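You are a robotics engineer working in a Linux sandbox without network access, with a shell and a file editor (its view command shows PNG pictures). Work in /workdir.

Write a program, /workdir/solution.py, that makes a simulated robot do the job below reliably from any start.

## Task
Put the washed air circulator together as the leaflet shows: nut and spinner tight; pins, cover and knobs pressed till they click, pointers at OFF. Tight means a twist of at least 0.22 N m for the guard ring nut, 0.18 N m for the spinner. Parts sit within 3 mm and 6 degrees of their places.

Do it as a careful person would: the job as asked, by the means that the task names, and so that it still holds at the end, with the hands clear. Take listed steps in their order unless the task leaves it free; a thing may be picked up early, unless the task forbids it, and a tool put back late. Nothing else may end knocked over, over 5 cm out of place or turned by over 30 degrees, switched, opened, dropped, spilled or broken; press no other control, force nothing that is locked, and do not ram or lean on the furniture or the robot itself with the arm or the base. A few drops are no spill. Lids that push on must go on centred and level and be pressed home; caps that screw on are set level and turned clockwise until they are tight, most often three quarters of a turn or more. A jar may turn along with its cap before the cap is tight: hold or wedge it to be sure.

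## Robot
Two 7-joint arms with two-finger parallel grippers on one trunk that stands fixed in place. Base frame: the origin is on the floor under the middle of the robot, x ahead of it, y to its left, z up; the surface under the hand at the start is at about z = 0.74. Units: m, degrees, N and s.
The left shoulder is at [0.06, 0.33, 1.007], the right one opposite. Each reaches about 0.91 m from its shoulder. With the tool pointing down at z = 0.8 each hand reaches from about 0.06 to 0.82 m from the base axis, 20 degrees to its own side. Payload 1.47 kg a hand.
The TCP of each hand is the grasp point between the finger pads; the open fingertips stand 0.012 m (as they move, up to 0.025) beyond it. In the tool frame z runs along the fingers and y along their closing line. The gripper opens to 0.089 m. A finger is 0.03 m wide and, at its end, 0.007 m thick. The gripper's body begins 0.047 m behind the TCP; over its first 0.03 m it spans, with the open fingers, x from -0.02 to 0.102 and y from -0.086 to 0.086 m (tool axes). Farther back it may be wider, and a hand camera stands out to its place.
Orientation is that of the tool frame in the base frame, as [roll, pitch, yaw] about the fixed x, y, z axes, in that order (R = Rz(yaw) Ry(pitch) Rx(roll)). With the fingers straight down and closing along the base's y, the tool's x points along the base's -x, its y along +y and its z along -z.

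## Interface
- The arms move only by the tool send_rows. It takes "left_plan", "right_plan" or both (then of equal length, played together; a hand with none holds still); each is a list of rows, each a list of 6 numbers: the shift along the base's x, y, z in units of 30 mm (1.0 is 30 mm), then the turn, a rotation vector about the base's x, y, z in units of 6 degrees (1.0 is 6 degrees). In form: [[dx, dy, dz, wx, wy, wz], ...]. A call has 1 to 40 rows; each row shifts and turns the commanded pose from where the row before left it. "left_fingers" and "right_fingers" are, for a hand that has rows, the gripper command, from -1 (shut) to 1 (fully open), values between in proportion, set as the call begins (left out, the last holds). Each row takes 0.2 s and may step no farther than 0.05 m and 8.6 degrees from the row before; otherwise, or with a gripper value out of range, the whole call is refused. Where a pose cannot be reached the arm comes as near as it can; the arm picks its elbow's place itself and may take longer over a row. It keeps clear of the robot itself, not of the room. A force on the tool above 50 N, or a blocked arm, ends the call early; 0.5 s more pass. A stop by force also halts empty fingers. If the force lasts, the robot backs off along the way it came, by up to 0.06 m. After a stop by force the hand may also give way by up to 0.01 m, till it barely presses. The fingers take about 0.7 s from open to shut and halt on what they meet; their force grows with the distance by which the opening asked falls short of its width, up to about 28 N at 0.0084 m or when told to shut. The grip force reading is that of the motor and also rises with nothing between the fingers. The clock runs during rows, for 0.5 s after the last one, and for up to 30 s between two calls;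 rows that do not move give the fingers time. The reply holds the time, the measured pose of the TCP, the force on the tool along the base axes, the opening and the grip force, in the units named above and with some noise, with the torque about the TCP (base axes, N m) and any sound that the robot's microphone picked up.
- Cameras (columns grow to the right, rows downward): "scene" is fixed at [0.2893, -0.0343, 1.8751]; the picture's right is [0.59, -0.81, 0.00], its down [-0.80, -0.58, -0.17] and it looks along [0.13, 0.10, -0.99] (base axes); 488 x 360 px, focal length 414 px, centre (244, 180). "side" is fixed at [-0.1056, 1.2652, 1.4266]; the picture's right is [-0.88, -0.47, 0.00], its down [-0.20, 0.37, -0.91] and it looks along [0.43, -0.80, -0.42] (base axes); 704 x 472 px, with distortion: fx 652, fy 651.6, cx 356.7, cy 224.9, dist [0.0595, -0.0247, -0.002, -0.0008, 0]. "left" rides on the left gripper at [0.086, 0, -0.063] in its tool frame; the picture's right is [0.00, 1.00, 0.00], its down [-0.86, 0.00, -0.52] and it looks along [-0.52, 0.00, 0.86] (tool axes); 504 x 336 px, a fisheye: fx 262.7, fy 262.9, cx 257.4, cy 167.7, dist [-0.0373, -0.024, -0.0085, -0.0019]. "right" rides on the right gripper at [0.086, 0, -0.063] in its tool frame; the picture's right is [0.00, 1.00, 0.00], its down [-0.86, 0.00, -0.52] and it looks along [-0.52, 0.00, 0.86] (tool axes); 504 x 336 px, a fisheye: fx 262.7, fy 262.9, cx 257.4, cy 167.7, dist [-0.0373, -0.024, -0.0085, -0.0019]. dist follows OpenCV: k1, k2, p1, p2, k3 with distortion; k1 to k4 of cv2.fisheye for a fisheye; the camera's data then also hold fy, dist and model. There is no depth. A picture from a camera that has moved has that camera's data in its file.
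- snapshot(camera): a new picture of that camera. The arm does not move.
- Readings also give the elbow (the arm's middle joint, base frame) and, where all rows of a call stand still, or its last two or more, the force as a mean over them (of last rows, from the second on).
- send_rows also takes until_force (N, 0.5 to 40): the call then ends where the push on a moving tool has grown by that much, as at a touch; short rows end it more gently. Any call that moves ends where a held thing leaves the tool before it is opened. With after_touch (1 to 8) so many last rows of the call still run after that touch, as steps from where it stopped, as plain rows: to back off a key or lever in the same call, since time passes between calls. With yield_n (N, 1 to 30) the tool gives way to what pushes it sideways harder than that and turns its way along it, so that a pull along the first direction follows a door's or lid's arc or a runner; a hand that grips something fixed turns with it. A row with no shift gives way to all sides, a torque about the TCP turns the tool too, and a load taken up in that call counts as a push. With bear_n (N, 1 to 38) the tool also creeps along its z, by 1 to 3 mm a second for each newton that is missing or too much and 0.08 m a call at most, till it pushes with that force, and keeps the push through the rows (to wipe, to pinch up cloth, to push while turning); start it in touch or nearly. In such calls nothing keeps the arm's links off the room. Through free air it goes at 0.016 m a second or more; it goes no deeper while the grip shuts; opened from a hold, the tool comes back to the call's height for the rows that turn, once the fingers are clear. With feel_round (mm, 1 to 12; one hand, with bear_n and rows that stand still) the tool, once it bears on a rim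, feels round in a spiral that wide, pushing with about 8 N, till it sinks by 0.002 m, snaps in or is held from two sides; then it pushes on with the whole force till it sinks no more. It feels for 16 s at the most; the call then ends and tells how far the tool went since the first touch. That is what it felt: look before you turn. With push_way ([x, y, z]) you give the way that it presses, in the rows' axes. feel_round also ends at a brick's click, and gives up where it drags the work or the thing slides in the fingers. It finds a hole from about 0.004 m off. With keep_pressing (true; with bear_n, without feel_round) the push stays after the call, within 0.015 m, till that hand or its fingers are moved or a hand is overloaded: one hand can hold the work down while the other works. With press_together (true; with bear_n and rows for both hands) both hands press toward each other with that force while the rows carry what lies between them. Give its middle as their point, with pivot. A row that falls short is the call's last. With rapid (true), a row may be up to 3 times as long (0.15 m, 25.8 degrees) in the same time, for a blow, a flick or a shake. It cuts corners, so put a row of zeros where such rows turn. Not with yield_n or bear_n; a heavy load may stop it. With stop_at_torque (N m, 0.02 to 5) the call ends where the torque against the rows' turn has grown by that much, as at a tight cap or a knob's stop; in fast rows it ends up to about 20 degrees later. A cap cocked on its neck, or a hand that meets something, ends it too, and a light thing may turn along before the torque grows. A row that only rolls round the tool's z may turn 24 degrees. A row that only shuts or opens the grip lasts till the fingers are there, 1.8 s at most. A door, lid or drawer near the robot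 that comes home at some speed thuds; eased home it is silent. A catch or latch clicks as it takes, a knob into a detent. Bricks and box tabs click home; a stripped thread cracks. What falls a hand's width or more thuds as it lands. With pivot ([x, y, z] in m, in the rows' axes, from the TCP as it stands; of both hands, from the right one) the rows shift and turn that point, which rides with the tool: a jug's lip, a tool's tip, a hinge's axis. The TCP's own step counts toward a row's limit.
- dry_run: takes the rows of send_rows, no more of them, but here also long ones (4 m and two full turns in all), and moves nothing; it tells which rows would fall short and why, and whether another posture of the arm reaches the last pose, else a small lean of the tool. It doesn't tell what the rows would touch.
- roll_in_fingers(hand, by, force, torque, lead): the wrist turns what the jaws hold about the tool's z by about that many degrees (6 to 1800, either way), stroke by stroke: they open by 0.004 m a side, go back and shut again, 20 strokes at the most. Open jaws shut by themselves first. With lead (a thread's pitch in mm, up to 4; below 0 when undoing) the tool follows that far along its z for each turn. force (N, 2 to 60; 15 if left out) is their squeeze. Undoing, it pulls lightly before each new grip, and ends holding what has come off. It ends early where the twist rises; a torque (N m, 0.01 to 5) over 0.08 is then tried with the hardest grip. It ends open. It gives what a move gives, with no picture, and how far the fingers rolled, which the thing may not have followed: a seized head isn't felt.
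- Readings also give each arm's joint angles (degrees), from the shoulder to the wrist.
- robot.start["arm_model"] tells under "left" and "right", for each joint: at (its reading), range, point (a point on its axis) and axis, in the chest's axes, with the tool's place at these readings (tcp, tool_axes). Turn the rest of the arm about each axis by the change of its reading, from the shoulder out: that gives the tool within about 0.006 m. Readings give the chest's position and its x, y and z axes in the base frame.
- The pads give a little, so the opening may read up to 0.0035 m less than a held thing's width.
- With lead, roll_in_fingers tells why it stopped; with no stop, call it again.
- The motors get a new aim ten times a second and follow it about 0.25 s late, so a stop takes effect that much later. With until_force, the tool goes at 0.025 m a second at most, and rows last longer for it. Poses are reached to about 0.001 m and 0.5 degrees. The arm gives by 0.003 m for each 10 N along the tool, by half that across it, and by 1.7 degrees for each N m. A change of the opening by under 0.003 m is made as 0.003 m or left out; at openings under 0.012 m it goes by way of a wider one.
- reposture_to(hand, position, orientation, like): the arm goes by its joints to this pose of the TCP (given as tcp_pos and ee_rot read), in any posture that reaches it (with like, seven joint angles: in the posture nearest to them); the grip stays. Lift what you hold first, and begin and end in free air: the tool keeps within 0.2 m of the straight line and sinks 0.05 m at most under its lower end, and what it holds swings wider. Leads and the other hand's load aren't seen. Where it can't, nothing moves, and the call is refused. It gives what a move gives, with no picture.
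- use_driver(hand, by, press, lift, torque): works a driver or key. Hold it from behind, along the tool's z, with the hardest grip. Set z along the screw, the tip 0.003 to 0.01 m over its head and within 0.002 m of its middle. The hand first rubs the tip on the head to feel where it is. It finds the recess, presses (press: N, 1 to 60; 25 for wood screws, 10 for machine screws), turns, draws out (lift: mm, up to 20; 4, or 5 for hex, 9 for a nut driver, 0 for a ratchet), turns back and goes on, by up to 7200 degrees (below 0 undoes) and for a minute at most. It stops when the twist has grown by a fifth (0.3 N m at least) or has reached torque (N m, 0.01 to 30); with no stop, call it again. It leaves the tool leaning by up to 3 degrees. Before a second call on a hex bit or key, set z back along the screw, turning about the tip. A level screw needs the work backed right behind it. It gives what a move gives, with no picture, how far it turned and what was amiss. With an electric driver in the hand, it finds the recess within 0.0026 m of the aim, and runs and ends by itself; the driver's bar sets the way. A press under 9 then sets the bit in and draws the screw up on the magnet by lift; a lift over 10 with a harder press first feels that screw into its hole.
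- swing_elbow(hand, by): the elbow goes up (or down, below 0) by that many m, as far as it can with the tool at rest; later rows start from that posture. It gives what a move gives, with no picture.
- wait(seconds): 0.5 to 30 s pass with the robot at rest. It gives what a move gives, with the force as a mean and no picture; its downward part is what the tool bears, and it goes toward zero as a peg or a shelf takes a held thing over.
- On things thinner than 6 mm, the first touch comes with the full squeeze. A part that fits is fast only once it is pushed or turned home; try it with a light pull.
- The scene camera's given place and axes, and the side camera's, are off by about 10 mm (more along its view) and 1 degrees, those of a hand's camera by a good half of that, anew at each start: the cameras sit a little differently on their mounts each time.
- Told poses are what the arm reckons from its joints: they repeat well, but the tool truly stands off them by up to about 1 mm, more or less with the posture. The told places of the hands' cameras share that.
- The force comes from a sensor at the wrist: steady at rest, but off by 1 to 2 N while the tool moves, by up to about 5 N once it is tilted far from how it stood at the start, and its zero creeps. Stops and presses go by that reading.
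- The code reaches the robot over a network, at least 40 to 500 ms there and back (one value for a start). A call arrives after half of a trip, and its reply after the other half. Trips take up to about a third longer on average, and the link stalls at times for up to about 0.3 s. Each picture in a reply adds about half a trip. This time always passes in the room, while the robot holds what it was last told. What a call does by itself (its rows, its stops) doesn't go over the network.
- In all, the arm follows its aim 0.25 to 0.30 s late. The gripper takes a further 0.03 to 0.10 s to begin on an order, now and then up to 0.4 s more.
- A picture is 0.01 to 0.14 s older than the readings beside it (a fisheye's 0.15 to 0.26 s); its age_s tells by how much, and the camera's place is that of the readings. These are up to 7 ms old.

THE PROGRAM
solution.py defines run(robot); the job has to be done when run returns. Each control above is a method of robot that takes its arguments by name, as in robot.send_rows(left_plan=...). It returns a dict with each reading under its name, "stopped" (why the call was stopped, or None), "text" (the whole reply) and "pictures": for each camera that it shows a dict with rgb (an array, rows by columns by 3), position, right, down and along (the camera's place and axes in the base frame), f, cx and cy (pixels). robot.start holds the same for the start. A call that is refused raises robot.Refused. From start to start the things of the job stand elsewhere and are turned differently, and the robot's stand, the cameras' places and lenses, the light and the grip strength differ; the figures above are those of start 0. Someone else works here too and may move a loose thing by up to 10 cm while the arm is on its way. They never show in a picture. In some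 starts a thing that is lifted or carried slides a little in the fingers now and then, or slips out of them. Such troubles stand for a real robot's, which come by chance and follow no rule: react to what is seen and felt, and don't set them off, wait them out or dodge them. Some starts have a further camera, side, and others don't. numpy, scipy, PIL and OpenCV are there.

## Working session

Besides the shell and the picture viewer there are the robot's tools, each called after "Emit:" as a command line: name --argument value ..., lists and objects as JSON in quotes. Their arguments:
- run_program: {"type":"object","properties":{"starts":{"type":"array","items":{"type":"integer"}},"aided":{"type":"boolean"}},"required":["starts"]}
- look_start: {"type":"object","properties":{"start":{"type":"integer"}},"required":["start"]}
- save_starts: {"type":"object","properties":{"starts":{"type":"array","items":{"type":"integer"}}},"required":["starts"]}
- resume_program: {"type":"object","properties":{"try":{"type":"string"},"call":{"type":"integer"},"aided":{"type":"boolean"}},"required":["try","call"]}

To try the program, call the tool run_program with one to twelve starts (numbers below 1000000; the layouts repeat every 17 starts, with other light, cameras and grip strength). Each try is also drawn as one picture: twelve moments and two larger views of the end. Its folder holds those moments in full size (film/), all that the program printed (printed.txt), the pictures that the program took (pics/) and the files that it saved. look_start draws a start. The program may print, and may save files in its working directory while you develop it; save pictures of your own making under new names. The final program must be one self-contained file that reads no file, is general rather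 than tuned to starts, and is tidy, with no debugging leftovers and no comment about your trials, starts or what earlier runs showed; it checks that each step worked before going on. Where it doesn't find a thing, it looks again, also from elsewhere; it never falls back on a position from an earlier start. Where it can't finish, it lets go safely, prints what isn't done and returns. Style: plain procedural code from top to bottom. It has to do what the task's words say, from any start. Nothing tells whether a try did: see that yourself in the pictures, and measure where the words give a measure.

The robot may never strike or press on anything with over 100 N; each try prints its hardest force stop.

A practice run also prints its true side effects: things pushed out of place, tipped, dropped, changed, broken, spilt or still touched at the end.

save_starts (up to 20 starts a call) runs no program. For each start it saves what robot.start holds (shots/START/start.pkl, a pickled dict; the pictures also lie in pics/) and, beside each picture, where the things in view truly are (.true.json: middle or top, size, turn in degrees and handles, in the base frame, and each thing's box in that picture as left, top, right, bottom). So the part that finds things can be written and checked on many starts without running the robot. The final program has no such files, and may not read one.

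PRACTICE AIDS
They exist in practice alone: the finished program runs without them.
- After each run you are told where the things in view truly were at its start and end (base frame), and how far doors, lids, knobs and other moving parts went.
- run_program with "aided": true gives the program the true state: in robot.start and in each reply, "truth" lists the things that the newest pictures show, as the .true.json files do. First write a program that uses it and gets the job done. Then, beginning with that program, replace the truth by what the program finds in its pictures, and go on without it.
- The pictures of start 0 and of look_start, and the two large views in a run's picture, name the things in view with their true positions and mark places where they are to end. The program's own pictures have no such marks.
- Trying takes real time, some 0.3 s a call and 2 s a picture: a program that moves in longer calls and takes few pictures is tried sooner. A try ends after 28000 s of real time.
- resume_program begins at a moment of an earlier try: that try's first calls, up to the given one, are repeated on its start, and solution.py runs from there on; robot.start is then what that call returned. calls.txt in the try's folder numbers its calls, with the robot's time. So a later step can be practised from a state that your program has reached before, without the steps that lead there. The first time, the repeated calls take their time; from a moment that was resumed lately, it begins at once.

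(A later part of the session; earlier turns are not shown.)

```bash
cd /workdir; cat src/f_fit.py src/g_find.py src/h_survey.py
```

```text
# ---------------------------------------------------------------- shapes and how they are fitted to pictures

# Weights on red, green and blue that tell a part from what lies round it.
LIGHT, DARK, BLUE, ORANGE, RED = (0.33, 0.33, 0.33), (-0.33, -0.33, -0.33), (-1, 0, 1), (1, 0, -1), (1, -0.5, -0.5)
BLACK = (0.4, 0, -1.1)

# Cylinders (tint, middle, radius, bottom, top) show their outline and hide what is behind them.
POSTS = {
    'body': [(DARK, AXIS, 0.0155, 0.100, 0.118), (None, AXIS, 0.040, 0.05, 0.100), (None, AXIS, 0.005, 0.1, 0.161),
             (RED, PEG, 0.0017, 0.100, 0.107), (None, (0, 0.047), 0.015, 0.026, 0.09), (None, (0, -0.047), 0.015, 0.026, 0.09)],
    'knob': [(BLUE, AXIS, 0.0133, 0.001, 0.016)],
    'nut': [(BLACK, AXIS, 0.0252, 0.0005, 0.014)],
    'spinner': [(ORANGE, AXIS, 0.0147, 0.001, 0.017)],
    'cover': [(BLUE, AXIS, 0.0207, 0.008, 0.0157), (BLUE, AXIS, 0.014, 0, 0.008)],
    'pin': [(ORANGE, AXIS, 0.0068, 0.013, 0.0262), (ORANGE, AXIS, 0.0025, 0.0008, 0.013)],
}
# Circles (tint inside, middle, radius, height, half): half is 1 for the near, -1 for the far one, 0 for both.
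RIM = [(BLUE, AXIS, 0.0892, 0.0405, -1)] + [ring for lug in LUGS for ring in ((DARK, lug, 0.003, 0.040, 0), (BLUE, lug, 0.0095, 0.040, -1))]
RINGS = {
    'body': [(LIGHT, AXIS, 0.040, 0.100, -1)],
    'nut': [(DARK, AXIS, 0.0164, 0.014, -1), (LIGHT, AXIS, 0.025, 0.014, 1)],
    'socket': [(LIGHT, AXIS, 0.011, 0.016, 0), (DARK, AXIS, 0.0033, 0.016, 0)],
    'impeller': [(DARK, AXIS, 0.0037, 0.026, 0), (LIGHT, AXIS, 0.019, 0.026, 0)],
    'rear guard': [(BLUE, AXIS, 0.040, 0.003, 0), (ORANGE, AXIS, 0.0166, 0.0027, 0), (RED, PEG, 0.0053, 0.003, 0),
                   *RIM],
    'rim': RIM,
    'front guard': [(LIGHT, AXIS, 0.021, 0.054, 0), (DARK, AXIS, 0.0142, 0.0535, 0), (LIGHT, AXIS, 0.0893, 0.005, 1)]
    + [(DARK, lug, 0.003, 0.009, 0) for lug in LUGS] + [(LIGHT, lug, 0.0095, 0.009, -1) for lug in LUGS],
}
# Rounded boxes (tint, middle, half sizes, corner radius, height, half).
PLATES = {'body': [(LIGHT, (-0.025, 0), (0.114, 0.084), 0.029, 0.025, -1)],
          'tray': [(LIGHT, AXIS, (0.155, 0.165), 0.015, 0.011, -1)],
          'pointer': [(LIGHT, (-0.0076, 0), (0.0055, 0.0013), 0.0013, 0.0174, 0)]}


def crosses(points, origin, post, reach):
    """Whether rays from the origin through the points meet a cylinder within `reach` times their length."""
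    _, middle, radius, bottom, top = post
    rays, start = points - origin + 1e-9, origin[:2] - middle
    ends = (np.array([bottom + 2e-4, top - 2e-4]) - origin[2]) / rays[:, 2:]
    first, last = ends.min(1), np.minimum(ends.max(1), reach)
    nearest = np.clip(-(rays[:, :2] @ start) / (rays[:, :2] ** 2).sum(1), first, last)
    return (first < last) & (length(start + nearest[:, None] * rays[:, :2]) < radius - 2e-4)


def edges(shape, origin):
    """The edge points of a shape that show from the origin, with their tangents, outward normals and tints."""
    found = []

    def rim(tint, middle, radius, height, half, sizes=(0, 0)):
        normals = toward(np.linspace(0, 360, int(16 + radius * 700), endpoint=False) + 3)
        points = np.r_[middle, height] + radius * normals + np.sign(normals) * np.r_[sizes, 0]
        for axis in np.flatnonzero(sizes[::-1]):
            for normal in (np.eye(3)[axis], -np.eye(3)[axis]):
                run = np.linspace(-1, 1, 14)[:, None] * np.eye(3)[1 - axis] * sizes[1 - axis]
                points = np.r_[points, np.r_[middle, height] + normal * (sizes[axis] + radius) + run]
                normals = np.r_[normals, normal + 0 * run]
        keep = half * ((origin - points) * normals).sum(1) >= 0
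        found.append((points[keep], np.cross(UP, normals[keep]), normals[keep], tint))

    for ring in RINGS.get(shape, []):
        rim(*ring)
    for tint, middle, sizes, radius, height, half in PLATES.get(shape, []):
        rim(tint, middle, radius, height, half, np.subtract(sizes, radius))
    posts = POSTS.get(shape, [])
    for tint, middle, radius, bottom, top in (post for post in posts if post[0]):
        rim(tint, middle, radius, top, np.sign(top - origin[2]))
        rim(tint, middle, radius, bottom, np.sign(origin[2] - bottom))
        spread = np.degrees(np.arccos(min(radius / length(origin[:2] - middle), 1)))
        normals = toward(heading(origin[:2] - middle) + np.repeat([-spread, spread], 5))
        heights = np.tile(np.linspace(bottom, top, 7)[1:-1], 2)
        found.append((np.r_[middle, 0] + radius * normals + heights[:, None] * UP, UP + 0 * normals, normals, tint))
    points, tangents, normals = (np.vstack([edge[i] for edge in found]) for i in range(3))
    tints = np.vstack([np.tile(edge[3], (len(edge[0]), 1)) for edge in found])
    keep = np.ones(len(points), bool)
    for post in posts:
        keep &= ~crosses(points, origin, post, 1 if shape in RINGS else 9)
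    return points[keep], tangents[keep], normals[keep], tints[keep]


def match(view, name, frame, window):
    """Looks across each edge point for the picture's edge: points, their edges' pixels and normals, and how many were sought."""
    to_camera = inverse(eye(view)) @ frame
    points, tangents, normals, tints = edges(kind(name), inverse(to_camera)[:3, 3])
    pixels, ahead, outside = (project(view, apply(to_camera, points + 1e-4 * way)) for way in (0, tangents, normals))
    along = (ahead - pixels) / (length(ahead - pixels)[:, None] + 1e-12)
    across = along[:, ::-1] * [1, -1]
    across *= np.sign(((outside - pixels) * across).sum(1))[:, None]
    steps = np.arange(-window - 1, window + 1.1, 0.5)
    lines = pixels[:, None] + steps[:, None] * across[:, None]
    profile = sum((sample(view, lines + k * along[:, None]) * tints[:, None]).sum(-1) for k in (-1, 0, 1)) / 3
    fall = profile[:, :-2] - profile[:, 2:]
    peak = np.argmax(fall[:, 1:-1] * np.exp(-0.5 * (steps[2:-2] / window) ** 2), 1)
    before, top, after = (fall[np.arange(len(peak)), peak + k] for k in range(3))
    offset = steps[peak + 2] + 0.5 * np.clip(0.5 * (before - after) / np.minimum(before - 2 * top + after, -1e-6), -1, 1)
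    seen = in_sight(view, apply(frame, points))
    good = seen & (top > 3)
    return points[good], (pixels + offset[:, None] * across)[good], across[good], seen.sum()


FLAT, SLIDE = (0.02, 0.02, 0, 0, 0, 0.2), (0.02, 0.02, 0, 0, 0, 0)


def fit(name, frame, views, play=SLIDE, windows=(8, 5, 3, 2), about=None, calibrate=False):
    """Moves a thing's frame onto its edges in the views, within its play along and about the axes of `about`.

    With calibrate, the camera's mount is fitted too. Returns the frame and the share of its edges that agree.
    """
    hand, about = views[0]['hand'], frame if about is None else about
    local = inverse(about) @ frame
    play = np.r_[play, np.array([0.01] * 3 + [0.02] * 3) * calibrate]
    values = np.r_[np.zeros(6), mount[hand]]
    free = play > 0

    def misfit(chosen):
        values[free] = chosen
        gaps = []
        for view, (points, pixels, across, _) in zip(views, matches):
            to_camera = inverse(view['told'] @ nudge(values[6:])) @ about @ nudge(values[:6]) @ local
            gaps.append(dot(project(view, apply(to_camera, points)) - pixels, across))
        return np.concatenate(gaps + [chosen / play[free]])

    for window in windows:
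        matches = [match(view, name, about @ nudge(values[:6]) @ local, window) for view in views]
        result = least_squares(misfit, values[free], loss='cauchy', f_scale=max(0.35, window / 6), x_scale=play[free], max_nfev=10)
        gaps = misfit(result.x)[:-free.sum()]
        mount[hand] = values[6:].copy()
    return about @ nudge(values[:6]) @ local, (abs(gaps) < 0.8).sum() / max(sum(found[3] for found in matches), 12)


# ---------------------------------------------------------------- finding things in a picture

CYAN = (-1, 1, 0)
# Pairs of circles (tint, middle, height, inner radius, outer radius) between which a thing stands out.
MARKS = {
    'body': [(DARK, AXIS, 0.109, 0.008, 0.030)] * 2 + [(LIGHT, (x, y), 0.025, 0.018, 0.042) for x in (-0.11, 0.06) for y in (-0.055, 0.055)],
    'tray': [(LIGHT, (x, y), 0.008, 0.014, 0.036) for x in (-0.13, 0.13) for y in (-0.14, 0.14)],
    'knob': [(BLUE, AXIS, 0.009, 0.010, 0.020)],
    'cover': [(BLUE, AXIS, 0.012, 0.018, 0.027)],
    'spinner': [(ORANGE, AXIS, 0.009, 0.012, 0.021)],
    'pin': [(ORANGE, AXIS, 0.007, 0.005, 0.013)],
    'nut': [(DARK, AXIS, 0.008, 0.020, 0.031), (DARK, AXIS, 0.008, 0.020, 0.004)],
    'impeller': [(CYAN, AXIS, 0.026, 0.013, 0.086), (CYAN, AXIS, 0.015, 0.06, 0.086), (LIGHT, AXIS, 0.026, 0.01, 0.001)],
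    'rear guard': [(BLUE, AXIS, 0.003, 0.022, 0.011), (BLUE, AXIS, 0.038, 0.086, 0.1)],
    'front guard': [(LIGHT, AXIS, 0.054, 0.018, 0.008), (LIGHT, AXIS, 0.007, 0.086, 0.097)],
}
# What tells a thing's turn: (tint, radius, height, where it lies in the thing's frame).
POINTERS = {'knob': (LIGHT, 0.008, 0.0174, [180]), 'rear guard': (RED, 0.0315, 0.003, [180]),
            'front guard': (LIGHT, 0.104, 0.009, [180, -60, 60]), 'pin': (ORANGE, 0.015, 0.007, [180])}


def shade(view, points, tint):
    return np.log(np.maximum(colours(view, points), 0) + 8) @ np.array(tint, np.float32)


def spots(view, shape, around, reach, step=0.003):
    """Frames near `around` at which a thing stands out in the view, the likeliest first, with their scores."""
    across = np.arange(-reach, reach + 1e-9, step)
    grid = np.stack(np.meshgrid(across, across, [0]), -1)[:, :, 0]
    ring = toward(np.arange(0, 360, 30.0))
    score = np.zeros(grid.shape[:2], np.float32)
    for tint, middle, height, inner, outer in MARKS[shape]:
        middles = apply(around, grid + np.r_[middle, height])
        within, without = (shade(view, (middles[:, :, None] + r * ring).reshape(len(grid), -1, 3), tint) for r in (inner, outer))
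        if not sum(tint):
            without = np.maximum(without, 0)
        contrast = np.tanh((within - without) / 0.5).reshape(score.shape + (-1,)).mean(-1)
        score += contrast * in_sight(view, middles) / len(MARKS[shape])
    smooth = cv2.GaussianBlur(score, (0, 0), 0.7)
    peaks = (smooth == cv2.dilate(smooth, np.ones((5, 5)))) & (score > 0.15)
    order = np.argsort(-score[peaks])
    return [(around @ upright(*at), value) for at, value in zip(grid[peaks][order], score[peaks][order])]


def turned(view, shape, frame):
    """The frame, turned about its axis to where the thing's pointer is seen."""
    if shape not in POINTERS:
        return frame
    tint, radius, height, angles = POINTERS[shape]
    turns = np.arange(-180, 180.0) / len(angles)
    points = apply(frame, radius * toward(turns[:, None] + angles) + height * UP)
    values, seen = shade(view, points, tint), in_sight(view, points)
    values = np.where(seen, values, np.median(values)).mean(1)
    weights = np.maximum(values - (values.max() + np.median(values)) / 2, 0) * (abs(wrap((turns - turns[values.argmax()]) * len(angles))) < 40)
    return frame @ upright(yaw=heading(weights @ toward(turns * len(angles))) / len(angles))


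# ---------------------------------------------------------------- looking the table over

PARTS = ['rear guard', 'front guard', 'impeller', 'cover', 'spinner', 'knob 1', 'knob 2', 'nut', 'pin 1', 'pin 2', 'pin 3']
HEAD = 0.020 * UP


def on_body(x=0.0, y=0.0, z=0.0):
    return where['body'] @ upright(x, y, z)


def on_bench(x=0.0, y=0.0, z=0.0):
    return link['bench'] @ upright(x, y, z)


def half(frame):
    """The hand on whose half of the table a frame lies."""
    return HANDS[int(apply(inverse(link['bench']), frame[:3, 3])[1] < 0)]


def best_spot(shape, views, around, reach):
    """The frame at which a large thing fits best in any of the views, and the share of its edges that agree."""
    fits = [fit(shape, frame, [view], FLAT, (14, 9, 6, 4, 3, 2)) + (score,)
            for view in views for frame, score in spots(view, shape, around, reach, 0.005)[:5]]
    return max(fits, key=lambda found: found[1] + found[2], default=(None, 0))[:2]


def find_body():
    """Finds the body from where the hands stand, or else from a few other places."""
    around = upright(0.6, 0.05, TABLE)
    views = [view_of(hand, link['robot'].start['pictures'][hand]) for hand in HANDS]
    for x, y in ((0.5, 0.15), (0.6, 0.3), (0.4, 0.0), (None, None)):
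        frame, share = best_spot('body', views, around, 0.32)
        if share > 0.42:
            where['body'] = link['bench'] = frame
            return
        if x:
            frame = tool_frame([x, y, 1.08, 0, 20])
            reposture('left', frame, posture('left', frame)[1])
            views = [snap('left')]
    raise Setback('the body is not to be seen')


def calibrate(hand):
    """Looks at the body from all round, to learn where it stands and how the hand's camera is mounted."""
    call_on(hand)
    point = on_body(-0.03, 0, 0.06)[:3, 3]
    way = np.sign(reading(hand, 'joint angles')[6]) * SIDE[hand] or 1
    views = [look(hand, point, 0.23, way * turn, lean) for turn, lean in ((125, -5), (65, 25), (0, 45), (0, 10), (-65, 25), (-125, -5))]
    frame = best_spot('body', views[3:4], where['body'], 0.12)[0]
    frame, share = fit('body', where['body'] if frame is None else frame, views, FLAT, (20, 14, 9, 6, 4, 3, 2, 2), calibrate=True)
    if share < 0.5:
        mount[hand] = np.zeros(6)
        raise Setback(f'the {hand} camera does not agree with the shape of the body')
    where['body'] = frame
    if length((frame - link['bench'])[:3, 3]) < 0.03:
        link['bench'] = frame


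def lying(frame, tilt=0):
    """The frame of a pin whose head lies at the origin of an upright frame, with its stem along -x and raised by the tilt."""
    return frame @ nudge([0.007, 0, 0, 0, np.radians(90 + tilt), 0]) @ upright(-0.007, 0, -0.027)


def stands(frame):
    return frame[2, 2] > 0.8


def hidden(view, shape, frame):
    """Whether a part at this frame would be inside or behind a known thing, the leaflet or the wall."""
    middle = apply(frame, BULK[shape][0][1] * 0.75 * UP)
    way = eye(view)[:3, 3] - middle
    line = middle + np.arange(0, 0.3, 0.006)[:, None] * way / length(way)
    skip = [name for name in where if kind(name) in ('tray', 'socket')]
    return clearance(np.vstack([line, np.r_[middle[:2], TRAY_FLOOR + 0.002]]), skip).min() < 0.001


def refit(name, frame, views, windows=(6, 4, 3, 2)):
    """Fits a thing that rests on the table or a tray."""
    if 'guard' in name:
        return max((fit(name, frame @ upright(yaw=yaw), views, FLAT, windows) for yaw in (0, 4, -4, 8, -8, 12, -12)), key=lambda found: found[1])
    if stands(frame):
        return fit(name, frame, views, SLIDE, windows)
    return fit(name, frame, views, (0.01, 0.01, 0, 0, 0, 0.3), windows, upright(*apply(frame, HEAD)))


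def read_pointer(frame, view):
    """A knob's frame from its white pointer, and the share of the pointer's edges that agree."""
    return fit('pointer', turned(view, 'knob', frame), [view], (0.004, 0.004, 0, 0, 0, 0.3), (5, 3, 2, 2))


def sightings(shape, views, around):
    """Where loose things of a shape show in the views, the surest first."""
    found = []
    for view in views:
        spotted = [frame for frame, score in spots(view, shape, around, 0.24) if score > 0.45 and apply(inverse(link['bench']), frame[:3, 3])[0] > -0.22]
        for frame in [frame for frame in spotted[:40] if not hidden(view, shape, frame)][:6]:
            ray = frame[:3, 3] - eye(view)[:3, 3]
            frame = turned(view, shape, upright(*(ray * (floor(frame[:3, 3]) - frame[2, 3]) / ray[2])) @ frame)
            found.append(refit(shape, lying(frame) if shape == 'pin' else frame, [view]) + (view,))
        if shape == 'pin':
            found += [refit(shape, raised(frame, 0.003), [view], (2, 2)) + (view,) for name, frame in where.items() if kind(name) == 'socket']
    return sorted((sighting for sighting in found if sighting[1] > 0.45), key=lambda sighting: -sighting[1])


def survey(hand, variant=0):
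    """Looks over the hand's half of the table and notes where the loose parts lie."""
    call_on(hand)
    side, turn = SIDE[hand], (0, 35, -35)[variant % 3]
    points = [on_bench(-0.07, side * y, 0.01)[:3, 3] for y in ((0.30,) if hand == 'left' and not variant else (0.17, 0.36))]
    views = [look(hand, point, 0.30, turn, 25) for point in points]
    around, tray = on_bench(-0.02, side * 0.25), f'tray {HANDS.index(hand)}'
    frame, share = best_spot('tray', views, around, 0.12)
    if share > 0.4:
        where[tray] = fit('tray', frame, views, FLAT, (3, 2))[0]
        for number, at in enumerate(SOCKETS if hand == 'right' else []):
            where[f'socket {number}'] = where[tray] @ upright(*at, 0.004)
    for name in set(PARTS) - fixed:
        if name in where and half(where[name]) == hand:
            del where[name]
    for shape in dict.fromkeys(map(kind, PARTS)):
        names = [name for name in PARTS if kind(name) == shape and name not in where]
        for frame, _, view in sightings(shape, views, raised(around, 0.004)) if names else []:
            if names and not hidden(view, shape, frame):
                where[names.pop(0)] = frame


def find(name):
    """Surveys the table until the part shows, unless it sits on the body."""
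    if name in fixed:
        return
    hand = half(where[name]) if name in where else 'right'
    for variant in range(6):
        survey(hand, variant // 2)
        if name in where:
            return
        hand = other(hand)
    raise Setback(f'the {kind(name)} is not to be seen')


def two_views(hand, height):
    """Pictures of the assembly from two sides."""
    call_on(hand)
    point = on_body(-0.01, 0, height)[:3, 3]
    way = np.sign(reading(hand, 'joint angles')[6]) * -SIDE[hand] or 1
    return [look(hand, point, 0.22, way * turn, 45) for turn in (45, -45)]


def locate(hand):
    """Learns anew where the assembly stands, as this arm and its camera reckon it."""
    name = next(name for name in ('front guard', 'rear guard', 'body') if name in fixed)
    views, old = two_views(hand, 0.06 if name == 'body' else 0.13), where[name]
    places = [old] + [frame for frame, _ in spots(views[0], name, old, 0.11, 0.005)[:2]]
    frame, share = old, 0
    for guess in [place @ upright(yaw=yaw) for place in places for yaw in (0, -6, 6, -12, 12, -18, -24)]:
        if share < 0.55:
            found = fit(name.replace('rear guard', 'rim'), guess, views, (0.02, 0.02, 0.002, 0, 0, 0.2), (12, 8, 5, 3, 2))
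            frame, share = found if found[1] > share else (frame, share)
    if share < 0.55 - 0.05 * sum(kind(part) == 'pin' for part in fixed):
        raise Setback(f'the {name} is not where it was')
    change = raised(frame, (old - frame)[2, 3]) @ inverse(old)
    for part in fixed:
        where[part] = change @ where[part]
```

```bash
cd /workdir; cat src/i_handle.py
```

```text
# ---------------------------------------------------------------- choosing how to take a part

# A part's width in the jaws, their gap on the way down, and how high over its foot their tips end.
GRIPS = {'knob': (0.0268, 0.040, 0.005), 'nut': (0.049, 0.062, 0.002), 'spinner': (0.029, 0.042, 0.004),
         'impeller': (0.038, 0.050, 0.0165), 'cover': (0.042, 0.055, 0.0085), 'pin': (0.014, 0.022, 0.017),
         'rear guard': (0.0075, 0.022, 0.032), 'front guard': (0.0412, 0.056, 0.044)}


def tips_at(point, side, lean, width, offset):
    """The tool frame with the lowest edge of the fingertips at the point's height, and their `offset` along x over it."""
    frame = tool_frame([0, 0, 0, side, lean])
    tips = apply(frame, [(x, 0, fingertip(width)) for x in (offset, -0.015, 0.015)])
    return upright(*(point - np.r_[tips[0, :2], tips[1:, 2].min()])) @ frame


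def upright_grips(shape):
    """Tool frames, in a standing part's frame, that take it from above."""
    width, _, low = GRIPS[shape]
    if shape == 'rear guard':
        return np.array([tips_at(0.086 * toward(at) + low * UP, at + turn, 0, width, 0)
                         for at in (135, 120, 150, 105, 225, 240, 210, 255) for turn in (-90, 90)])
    ways = [(low, lean, max(-lean / 2000, -0.012)) for lean in (0, 8, 16, 24, 32, 40)]
    if shape == 'pin':
        ways = [(low - 0.001, lean, min(-0.012, -lean / 3200)) for lean in range(0, 41, 8)]
        ways += [(low - lean / 2200, lean, 0.011) for lean in (0, 8, 16)]
    return np.array([tips_at(height * UP, side, lean, width, offset) for side in range(0, 360, 15) for height, lean, offset in ways])


def crowding(frames, width, gap, skip, step=0.005):
    """How closely the hand comes to things as it shuts in each tool frame; from 1 on it is too close."""
    points = np.vstack([hand_points(gap, step), finger_points(width, step)])
    return np.maximum(0.005 - clearance(apply(frames, points), skip, True).min(-1), 0) / 0.005


def burden(*costs):
    return sum(np.where(cost > 1, 5 * cost, cost ** 2) for cost in costs)


def choose(name, grips, seats, hands=HANDS):
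    """The cost, hand, grip and seat that are easiest both where the part lies and where it goes."""
    best, (width, gap, _) = (40, None, None, None), GRIPS[kind(name)]
    crowded = crowding(where[name] @ grips, width, gap, [name])
    leans = abs(tool_pose(where[name] @ grips)[:, 4])
    for hand in hands:
        costs = burden(strain(hand, where[name] @ grips), crowded) + leans / 60
        for number in np.argsort(costs, kind='stable'):
            if costs[number] >= best[0]:
                break
            ends = costs[number] + burden(strain(hand, seats @ grips[number]))
            hopeful = np.argsort(ends, kind='stable')[:8]
            if ends[hopeful[0]] < best[0]:
                totals = ends[hopeful] + burden(crowding(seats[hopeful] @ grips[number], width, gap, [name]))
                if totals.min() < best[0]:
                    best = totals.min(), hand, grips[number], seats[hopeful[totals.argmin()]]
    return best


def all_round(seat):
    return np.array([seat @ upright(yaw=yaw) for yaw in range(0, 360, 15)])


# ---------------------------------------------------------------- working by touch

STIFFNESS = 2500


def settle(hand, frame):
    """Brings the tool to a frame in free air and takes the force there as its zero."""
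    aim[hand], link['idle'] = tool(hand), reading(hand, 'wrist_force')
    if glide(hand, frame, step=0.01, turn=4, rest=2, until_force=6) or length(push(hand)) > 4:
        raise Setback(f'the {hand} hand met something')
    link['idle'] = reading(hand, 'wrist_force')


def push(hand):
    return reading(hand, 'wrist_force') - link['idle']


def bear_down(hand, goal, limit=3.5, step=0.002):
    """Steps the tool down to a frame, giving way sideways, until it bears with the limit or something clicks.

    Returns how far above the frame it is.
    """
    clicks = link['clicks']
    for _ in range(60):
        off, force = (tool(hand) - goal)[:3, 3], push(hand)
        if off[2] < 0.0004 or force[2] > limit or link['clicks'] > clicks:
            break
        touching = length(force) > 1.5
        sideways = force[:2] / STIFFNESS if touching else -0.6 * off[:2]
        down = min(step, (limit + 2.5 - force[2]) / STIFFNESS if touching else off[2])
        if follow(hand, [upright(*sideways, -down) @ aim[hand]] * 2):
            raise Setback(f'the {hand} hand was stopped: {link["reply"]["stopped"]}')
    return (tool(hand) - goal)[2, 3]


def lift(hand, height):
    if glide(hand, raised(aim[hand], height), step=0.006) and link['reply']['stopped']:
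        raise Setback(f'the {hand} hand was stopped as it rose: {link["reply"]["stopped"]}')


def load(hand):
    """The frame of the part in the hand."""
    return tool(hand) @ held[hand][1]


def holds(hand):
    return hand in held and reading(hand, 'opening') > 0.35 * GRIPS[kind(held[hand][0])][0]


def regard(hand, resting=False):
    """Looks how the part sits in the fingers: where it rests it can only have been shifted, later it can slide down."""
    name, frame, view = held[hand][0], load(hand), snap(hand)
    about = frame @ upright(yaw=heading((inverse(frame) @ tool(hand))[:3, 1]) - 90)
    about[:3, 3] = apply(tool(hand), 0.02 * UP)
    play = (0.004, 0.002, 0, 0, 0, 0) if resting else (0, 0.0015, 0.01, 0, 0, 0)
    if resting and not stands(frame):
        play = (0, 0.002, 0.004, 0.2, 0, 0)
    if 'guard' in name:
        play = (0.004, 0.002, 0.004, 0.03, 0.03, 0.05)
    shape = kind(name).replace('knob', 'pointer')
    if shape == 'pointer' and resting:
        frame, share = read_pointer(frame, view)
    else:
        frame, share = max((fit(shape, raised(frame, -slide), [view], play, (7, 4, 3, 2), about) for slide in (0, 0.004, 0.008)[:1 if resting else 3]),
                           key=lambda found: found[1])
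    if not holds(hand):
        raise Setback(f'the {kind(name)} has left the fingers')
    sight = (frame - eye(view))[:3, 3]
    slid = (load(hand) - frame)[2, 3] * length(sight[:2]) / length(sight) > 0.0005
    if share > 0.25 and (resting or slid or 'guard' in name):
        held[hand] = name, inverse(tool(hand)) @ frame


def grasp(hand, name, frame, width, slack=0.003, step=0.004):
    """Lets the open fingers down round a part, to a tool frame, and shuts them."""
    settle(hand, raised(frame, 0.022))
    if bear_down(hand, frame, 3, step) > slack:
        raise Setback(f'the fingers met something beside the {kind(name)}')
    if abs(fingers(hand, 0) - width) > 0.003:
        raise Setback(f'the fingers did not close on the {kind(name)}')
    held[hand] = name, inverse(tool(hand)) @ where[name]


def hover(hand, name, grip, gap):
    """Brings the open hand over a part and looks whether that is still there."""
    call_on(hand)
    fingers(hand, gap)
    travel(hand, raised(where[name] @ grip, 0.045))
    view = snap(hand)
    frame, share = refit(name, where[name], [view], (10, 6, 4, 3, 2))
    if kind(name) == 'knob':
        frame, share = read_pointer(frame if share > 0.45 else where[name], view)
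    if share < 0.35 or length((frame - where[name])[:3, 3]) > 0.008:
        raise Setback(f'the {kind(name)} is not where it was')
    where[name] = frame


def pick(hand, name, grip):
    width, gap, _ = GRIPS[kind(name)]
    hover(hand, name, grip, gap)
    grasp(hand, name, where[name] @ grip, width)
    regard(hand, resting=True)
    lift(hand, 0.03)


def caught(hand):
    """Whether the held part, eased off what it rests on, is stopped both ways sideways, as in a hole."""
    middle, places = raised(tool(hand), 0.001), []
    for way in (-1, 1, 0):
        follow(hand, [middle @ upright(y=0.002 * way)] * 3)
        places.append(tool(hand)[:3, 3])
    return length(places[0] - places[1]) < 0.002


# Where to try, one after the other, till a part finds its hole.
PROBES = [upright(*radius * toward(angle)) for radius, count in ((0, 1), (0.0012, 6), (0.0024, 12))
          for angle in np.arange(count) * 360 / count + radius * 25000]


def probe(hand, seat, limit):
    """Eases the held part off what it rests on, moves it over a seat and lets it down. Returns how far it sank."""
    goal, level = raised(seat, -0.002) @ inverse(held[hand][1]), tool(hand)[2, 3]
    for frame in (aim[hand], goal):
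        if glide(hand, raised(frame, level + 0.001 - frame[2, 3]), rest=1):
            raise Setback(f'the {hand} hand was stopped: {link["reply"]["stopped"]}')
    bear_down(hand, goal, limit, 0.0025)
    return level - tool(hand)[2, 3]


def insert(hand, seat, depth, slack=0.002):
    """Lets the held part down onto a seat that it enters by `depth`, trying round about if it catches."""
    name = held[hand][0]
    travel(hand, raised(seat, depth + 0.012) @ inverse(held[hand][1]))
    regard(hand)
    settle(hand, raised(seat, depth + 0.003) @ inverse(held[hand][1]))
    for number, shift in enumerate(PROBES):
        dropped = probe(hand, shift @ seat, 3.5) > 0.7 * depth and number > 0
        if (load(hand) - seat)[2, 3] > slack and (number == 0 or 'guard' in name):
            regard(hand)
        proud = (load(hand) - seat)[2, 3]
        if proud <= slack:
            return
        if proud < 0.009 and 'guard' not in name and (dropped or (number % 6 == 0 and caught(hand))):
            bear_down(hand, raised(tool(hand), -0.003))
            held[hand] = name, inverse(tool(hand)) @ raised(load(hand), (seat - load(hand))[2, 3])
            return
    raise Setback(f'the {kind(name)} did not go into its place')


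def let_go(hand, place=None):
    """Takes the load off the part, notes its place, opens the fingers a little and draws them up."""
    name = held[hand][0]
    follow(hand, [upright(*(tool(hand) - aim[hand])[:3, 3]) @ aim[hand]] * 2)
    where[name] = load(hand) if place is None else place
    del held[hand]
    fingers(hand, reading(hand, 'opening') + 0.008)
    lift(hand, 0.03)


def push_home(hand, spot):
    """Pushes ever harder with the spot of the tool that touches, keeping it in place and then rocking it, until something clicks."""
    clicks, place = link['clicks'], apply(tool(hand), spot)
    for shift in PROBES[:1] * 12 + PROBES[1:7] * 2:
        back = apply(shift, place) - apply(tool(hand), spot) + push(hand) / STIFFNESS
        down = np.clip((29 - push(hand)[2]) / STIFFNESS, -0.003, 0.003)
        if follow(hand, [upright(*back[:2], -down) @ aim[hand]] * 2) or link['clicks'] > clicks:
            return
    follow(hand, [aim[hand]] * 15, bear_n=38, push_way=[0, 0, -1])


def press(name):
    """Looks that a part sits on its place and presses straight down on it with the shut fingertips until it clicks."""
    top = BULK[kind(name)][0][1] * UP
    ways = [(0, 0), (0, 0.011), (0, -0.011)] + [(lean, -0.0145) for lean in (8, 16, 24, 32, 40)]
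    options = np.array([tips_at(apply(where[name], top), side, lean, 0, offset) for lean, offset in ways for side in range(0, 360, 15)])
    crowded = burden(crowding(options, 0, 0, [name])) + abs(tool_pose(options)[:, 4]) / 40
    costs = np.array([burden(strain(hand, options)) + crowded for hand in HANDS])
    hand, frame = HANDS[costs.min(1).argmin()], options[costs.min(0).argmin()]
    call_on(hand)
    seen, share = fit(name, where[name], [look(hand, apply(where[name], top), 0.16, 0, 36)])
    if share < 0.3:
        forget(name)
        raise Setback(f'the {kind(name)} is not on its place')
    frame = upright(*(seen - where[name])[:3, 3]) @ frame
    fingers(hand, 0)
    travel(hand, raised(frame, 0.02))
    settle(hand, raised(frame, 0.008))
    start, clicks = aim[hand], link['clicks']
    if bear_down(hand, raised(frame, -0.01)) > 0.001 and link['clicks'] == clicks:
        push_home(hand, apply(inverse(frame), apply(seen, top)))
    glide(hand, raised(start, 0.015), step=0.008)
    if link['clicks'] == clicks:
        raise Setback(f'the {kind(name)} did not click')
    fast.add(name)


def screwed(frame, point, pitch, first, last, step):
    """Tool frames that follow a thread clockwise about an upright axis through the point, from one angle to another."""
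    angles = np.linspace(first, last, int(abs(last - first) / step) + 2)
    return [upright(*point, -angle) @ upright(*-point) @ raised(frame, -pitch * angle / 360) for angle in angles]


def wrench(hand, point, pitch, torque, idle):
    """Turns on in small steps and tells whether the twist has come to lie well over the torque."""
    twists = []
    while len(twists) < 20 and (len(twists) < 3 or max(twists[-2:]) > 0.08):
        follow(hand, screwed(aim[hand], point, pitch, 0, 1.2, 2)[1:] * 2)
        twists.append(reading(hand, 'torque')[2] - idle)
        if twists[-1] > 1.85 * torque or sum(twist > 1.3 * torque for twist in twists) > 3:
            return True
    return False


def tighten(name, pitch, low, torque):
    """Turns a part down its six turns of thread, stroke by stroke and the last one slowly, until it is tight."""
    hand, (width, gap, _) = 'left', GRIPS[name]
    locate(hand)
    point = on_body(z=low)[:3, 3]
    for lean, swing in ((0, 264), (5, 140), (8, 120), (12, 100), (16, 90), (22, 80)):
        start = tips_at(point, bearing(hand, point) + swing / 2, lean, width, -0.0005 * lean)
        if strain(hand, np.array(screwed(start, point, pitch, 0, swing, 10))).max() < 0.95:
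            break
    step = 8 if lean else 12
    fingers(hand, gap)
    travel(hand, raised(start, 0.03))
    settle(hand, raised(start, 0.02))
    if bear_down(hand, start, 4, 0.004) > 0.002:
        raise Setback(f'the fingers met something beside the {name}')
    while turns[name] < 3600:
        idle = reading(hand, 'torque')[2]
        if abs(fingers(hand, 0) - width) > 0.003:
            if not turns[name]:
                forget(name)
            raise Setback(f'the fingers did not close on the {name}')
        quick = np.clip(2040 - turns[name], 0, swing)
        stroke = screwed(start, point, pitch, 0, quick, step)[1:] + screwed(start, point, pitch, quick, swing, 2.5)[1:]
        tight = follow(hand, stroke, stop_at_torque=0.12) and wrench(hand, point, pitch, torque, idle)
        fingers(hand, gap)
        done = (tool_pose(start)[3] - tool_pose(tool(hand))[3] + 20) % 360 - 20
        turns[name] += done
        if tight and turns[name] < 1500:
            raise Setback(f'the {name} binds before it is down')
        if tight:
            fast.add(name)
            return lift(hand, 0.03)
        follow(hand, screwed(start, point, pitch, done, 0, step) + [start])
    del turns[name]
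    raise Setback(f'the {name} does not get tight')
```

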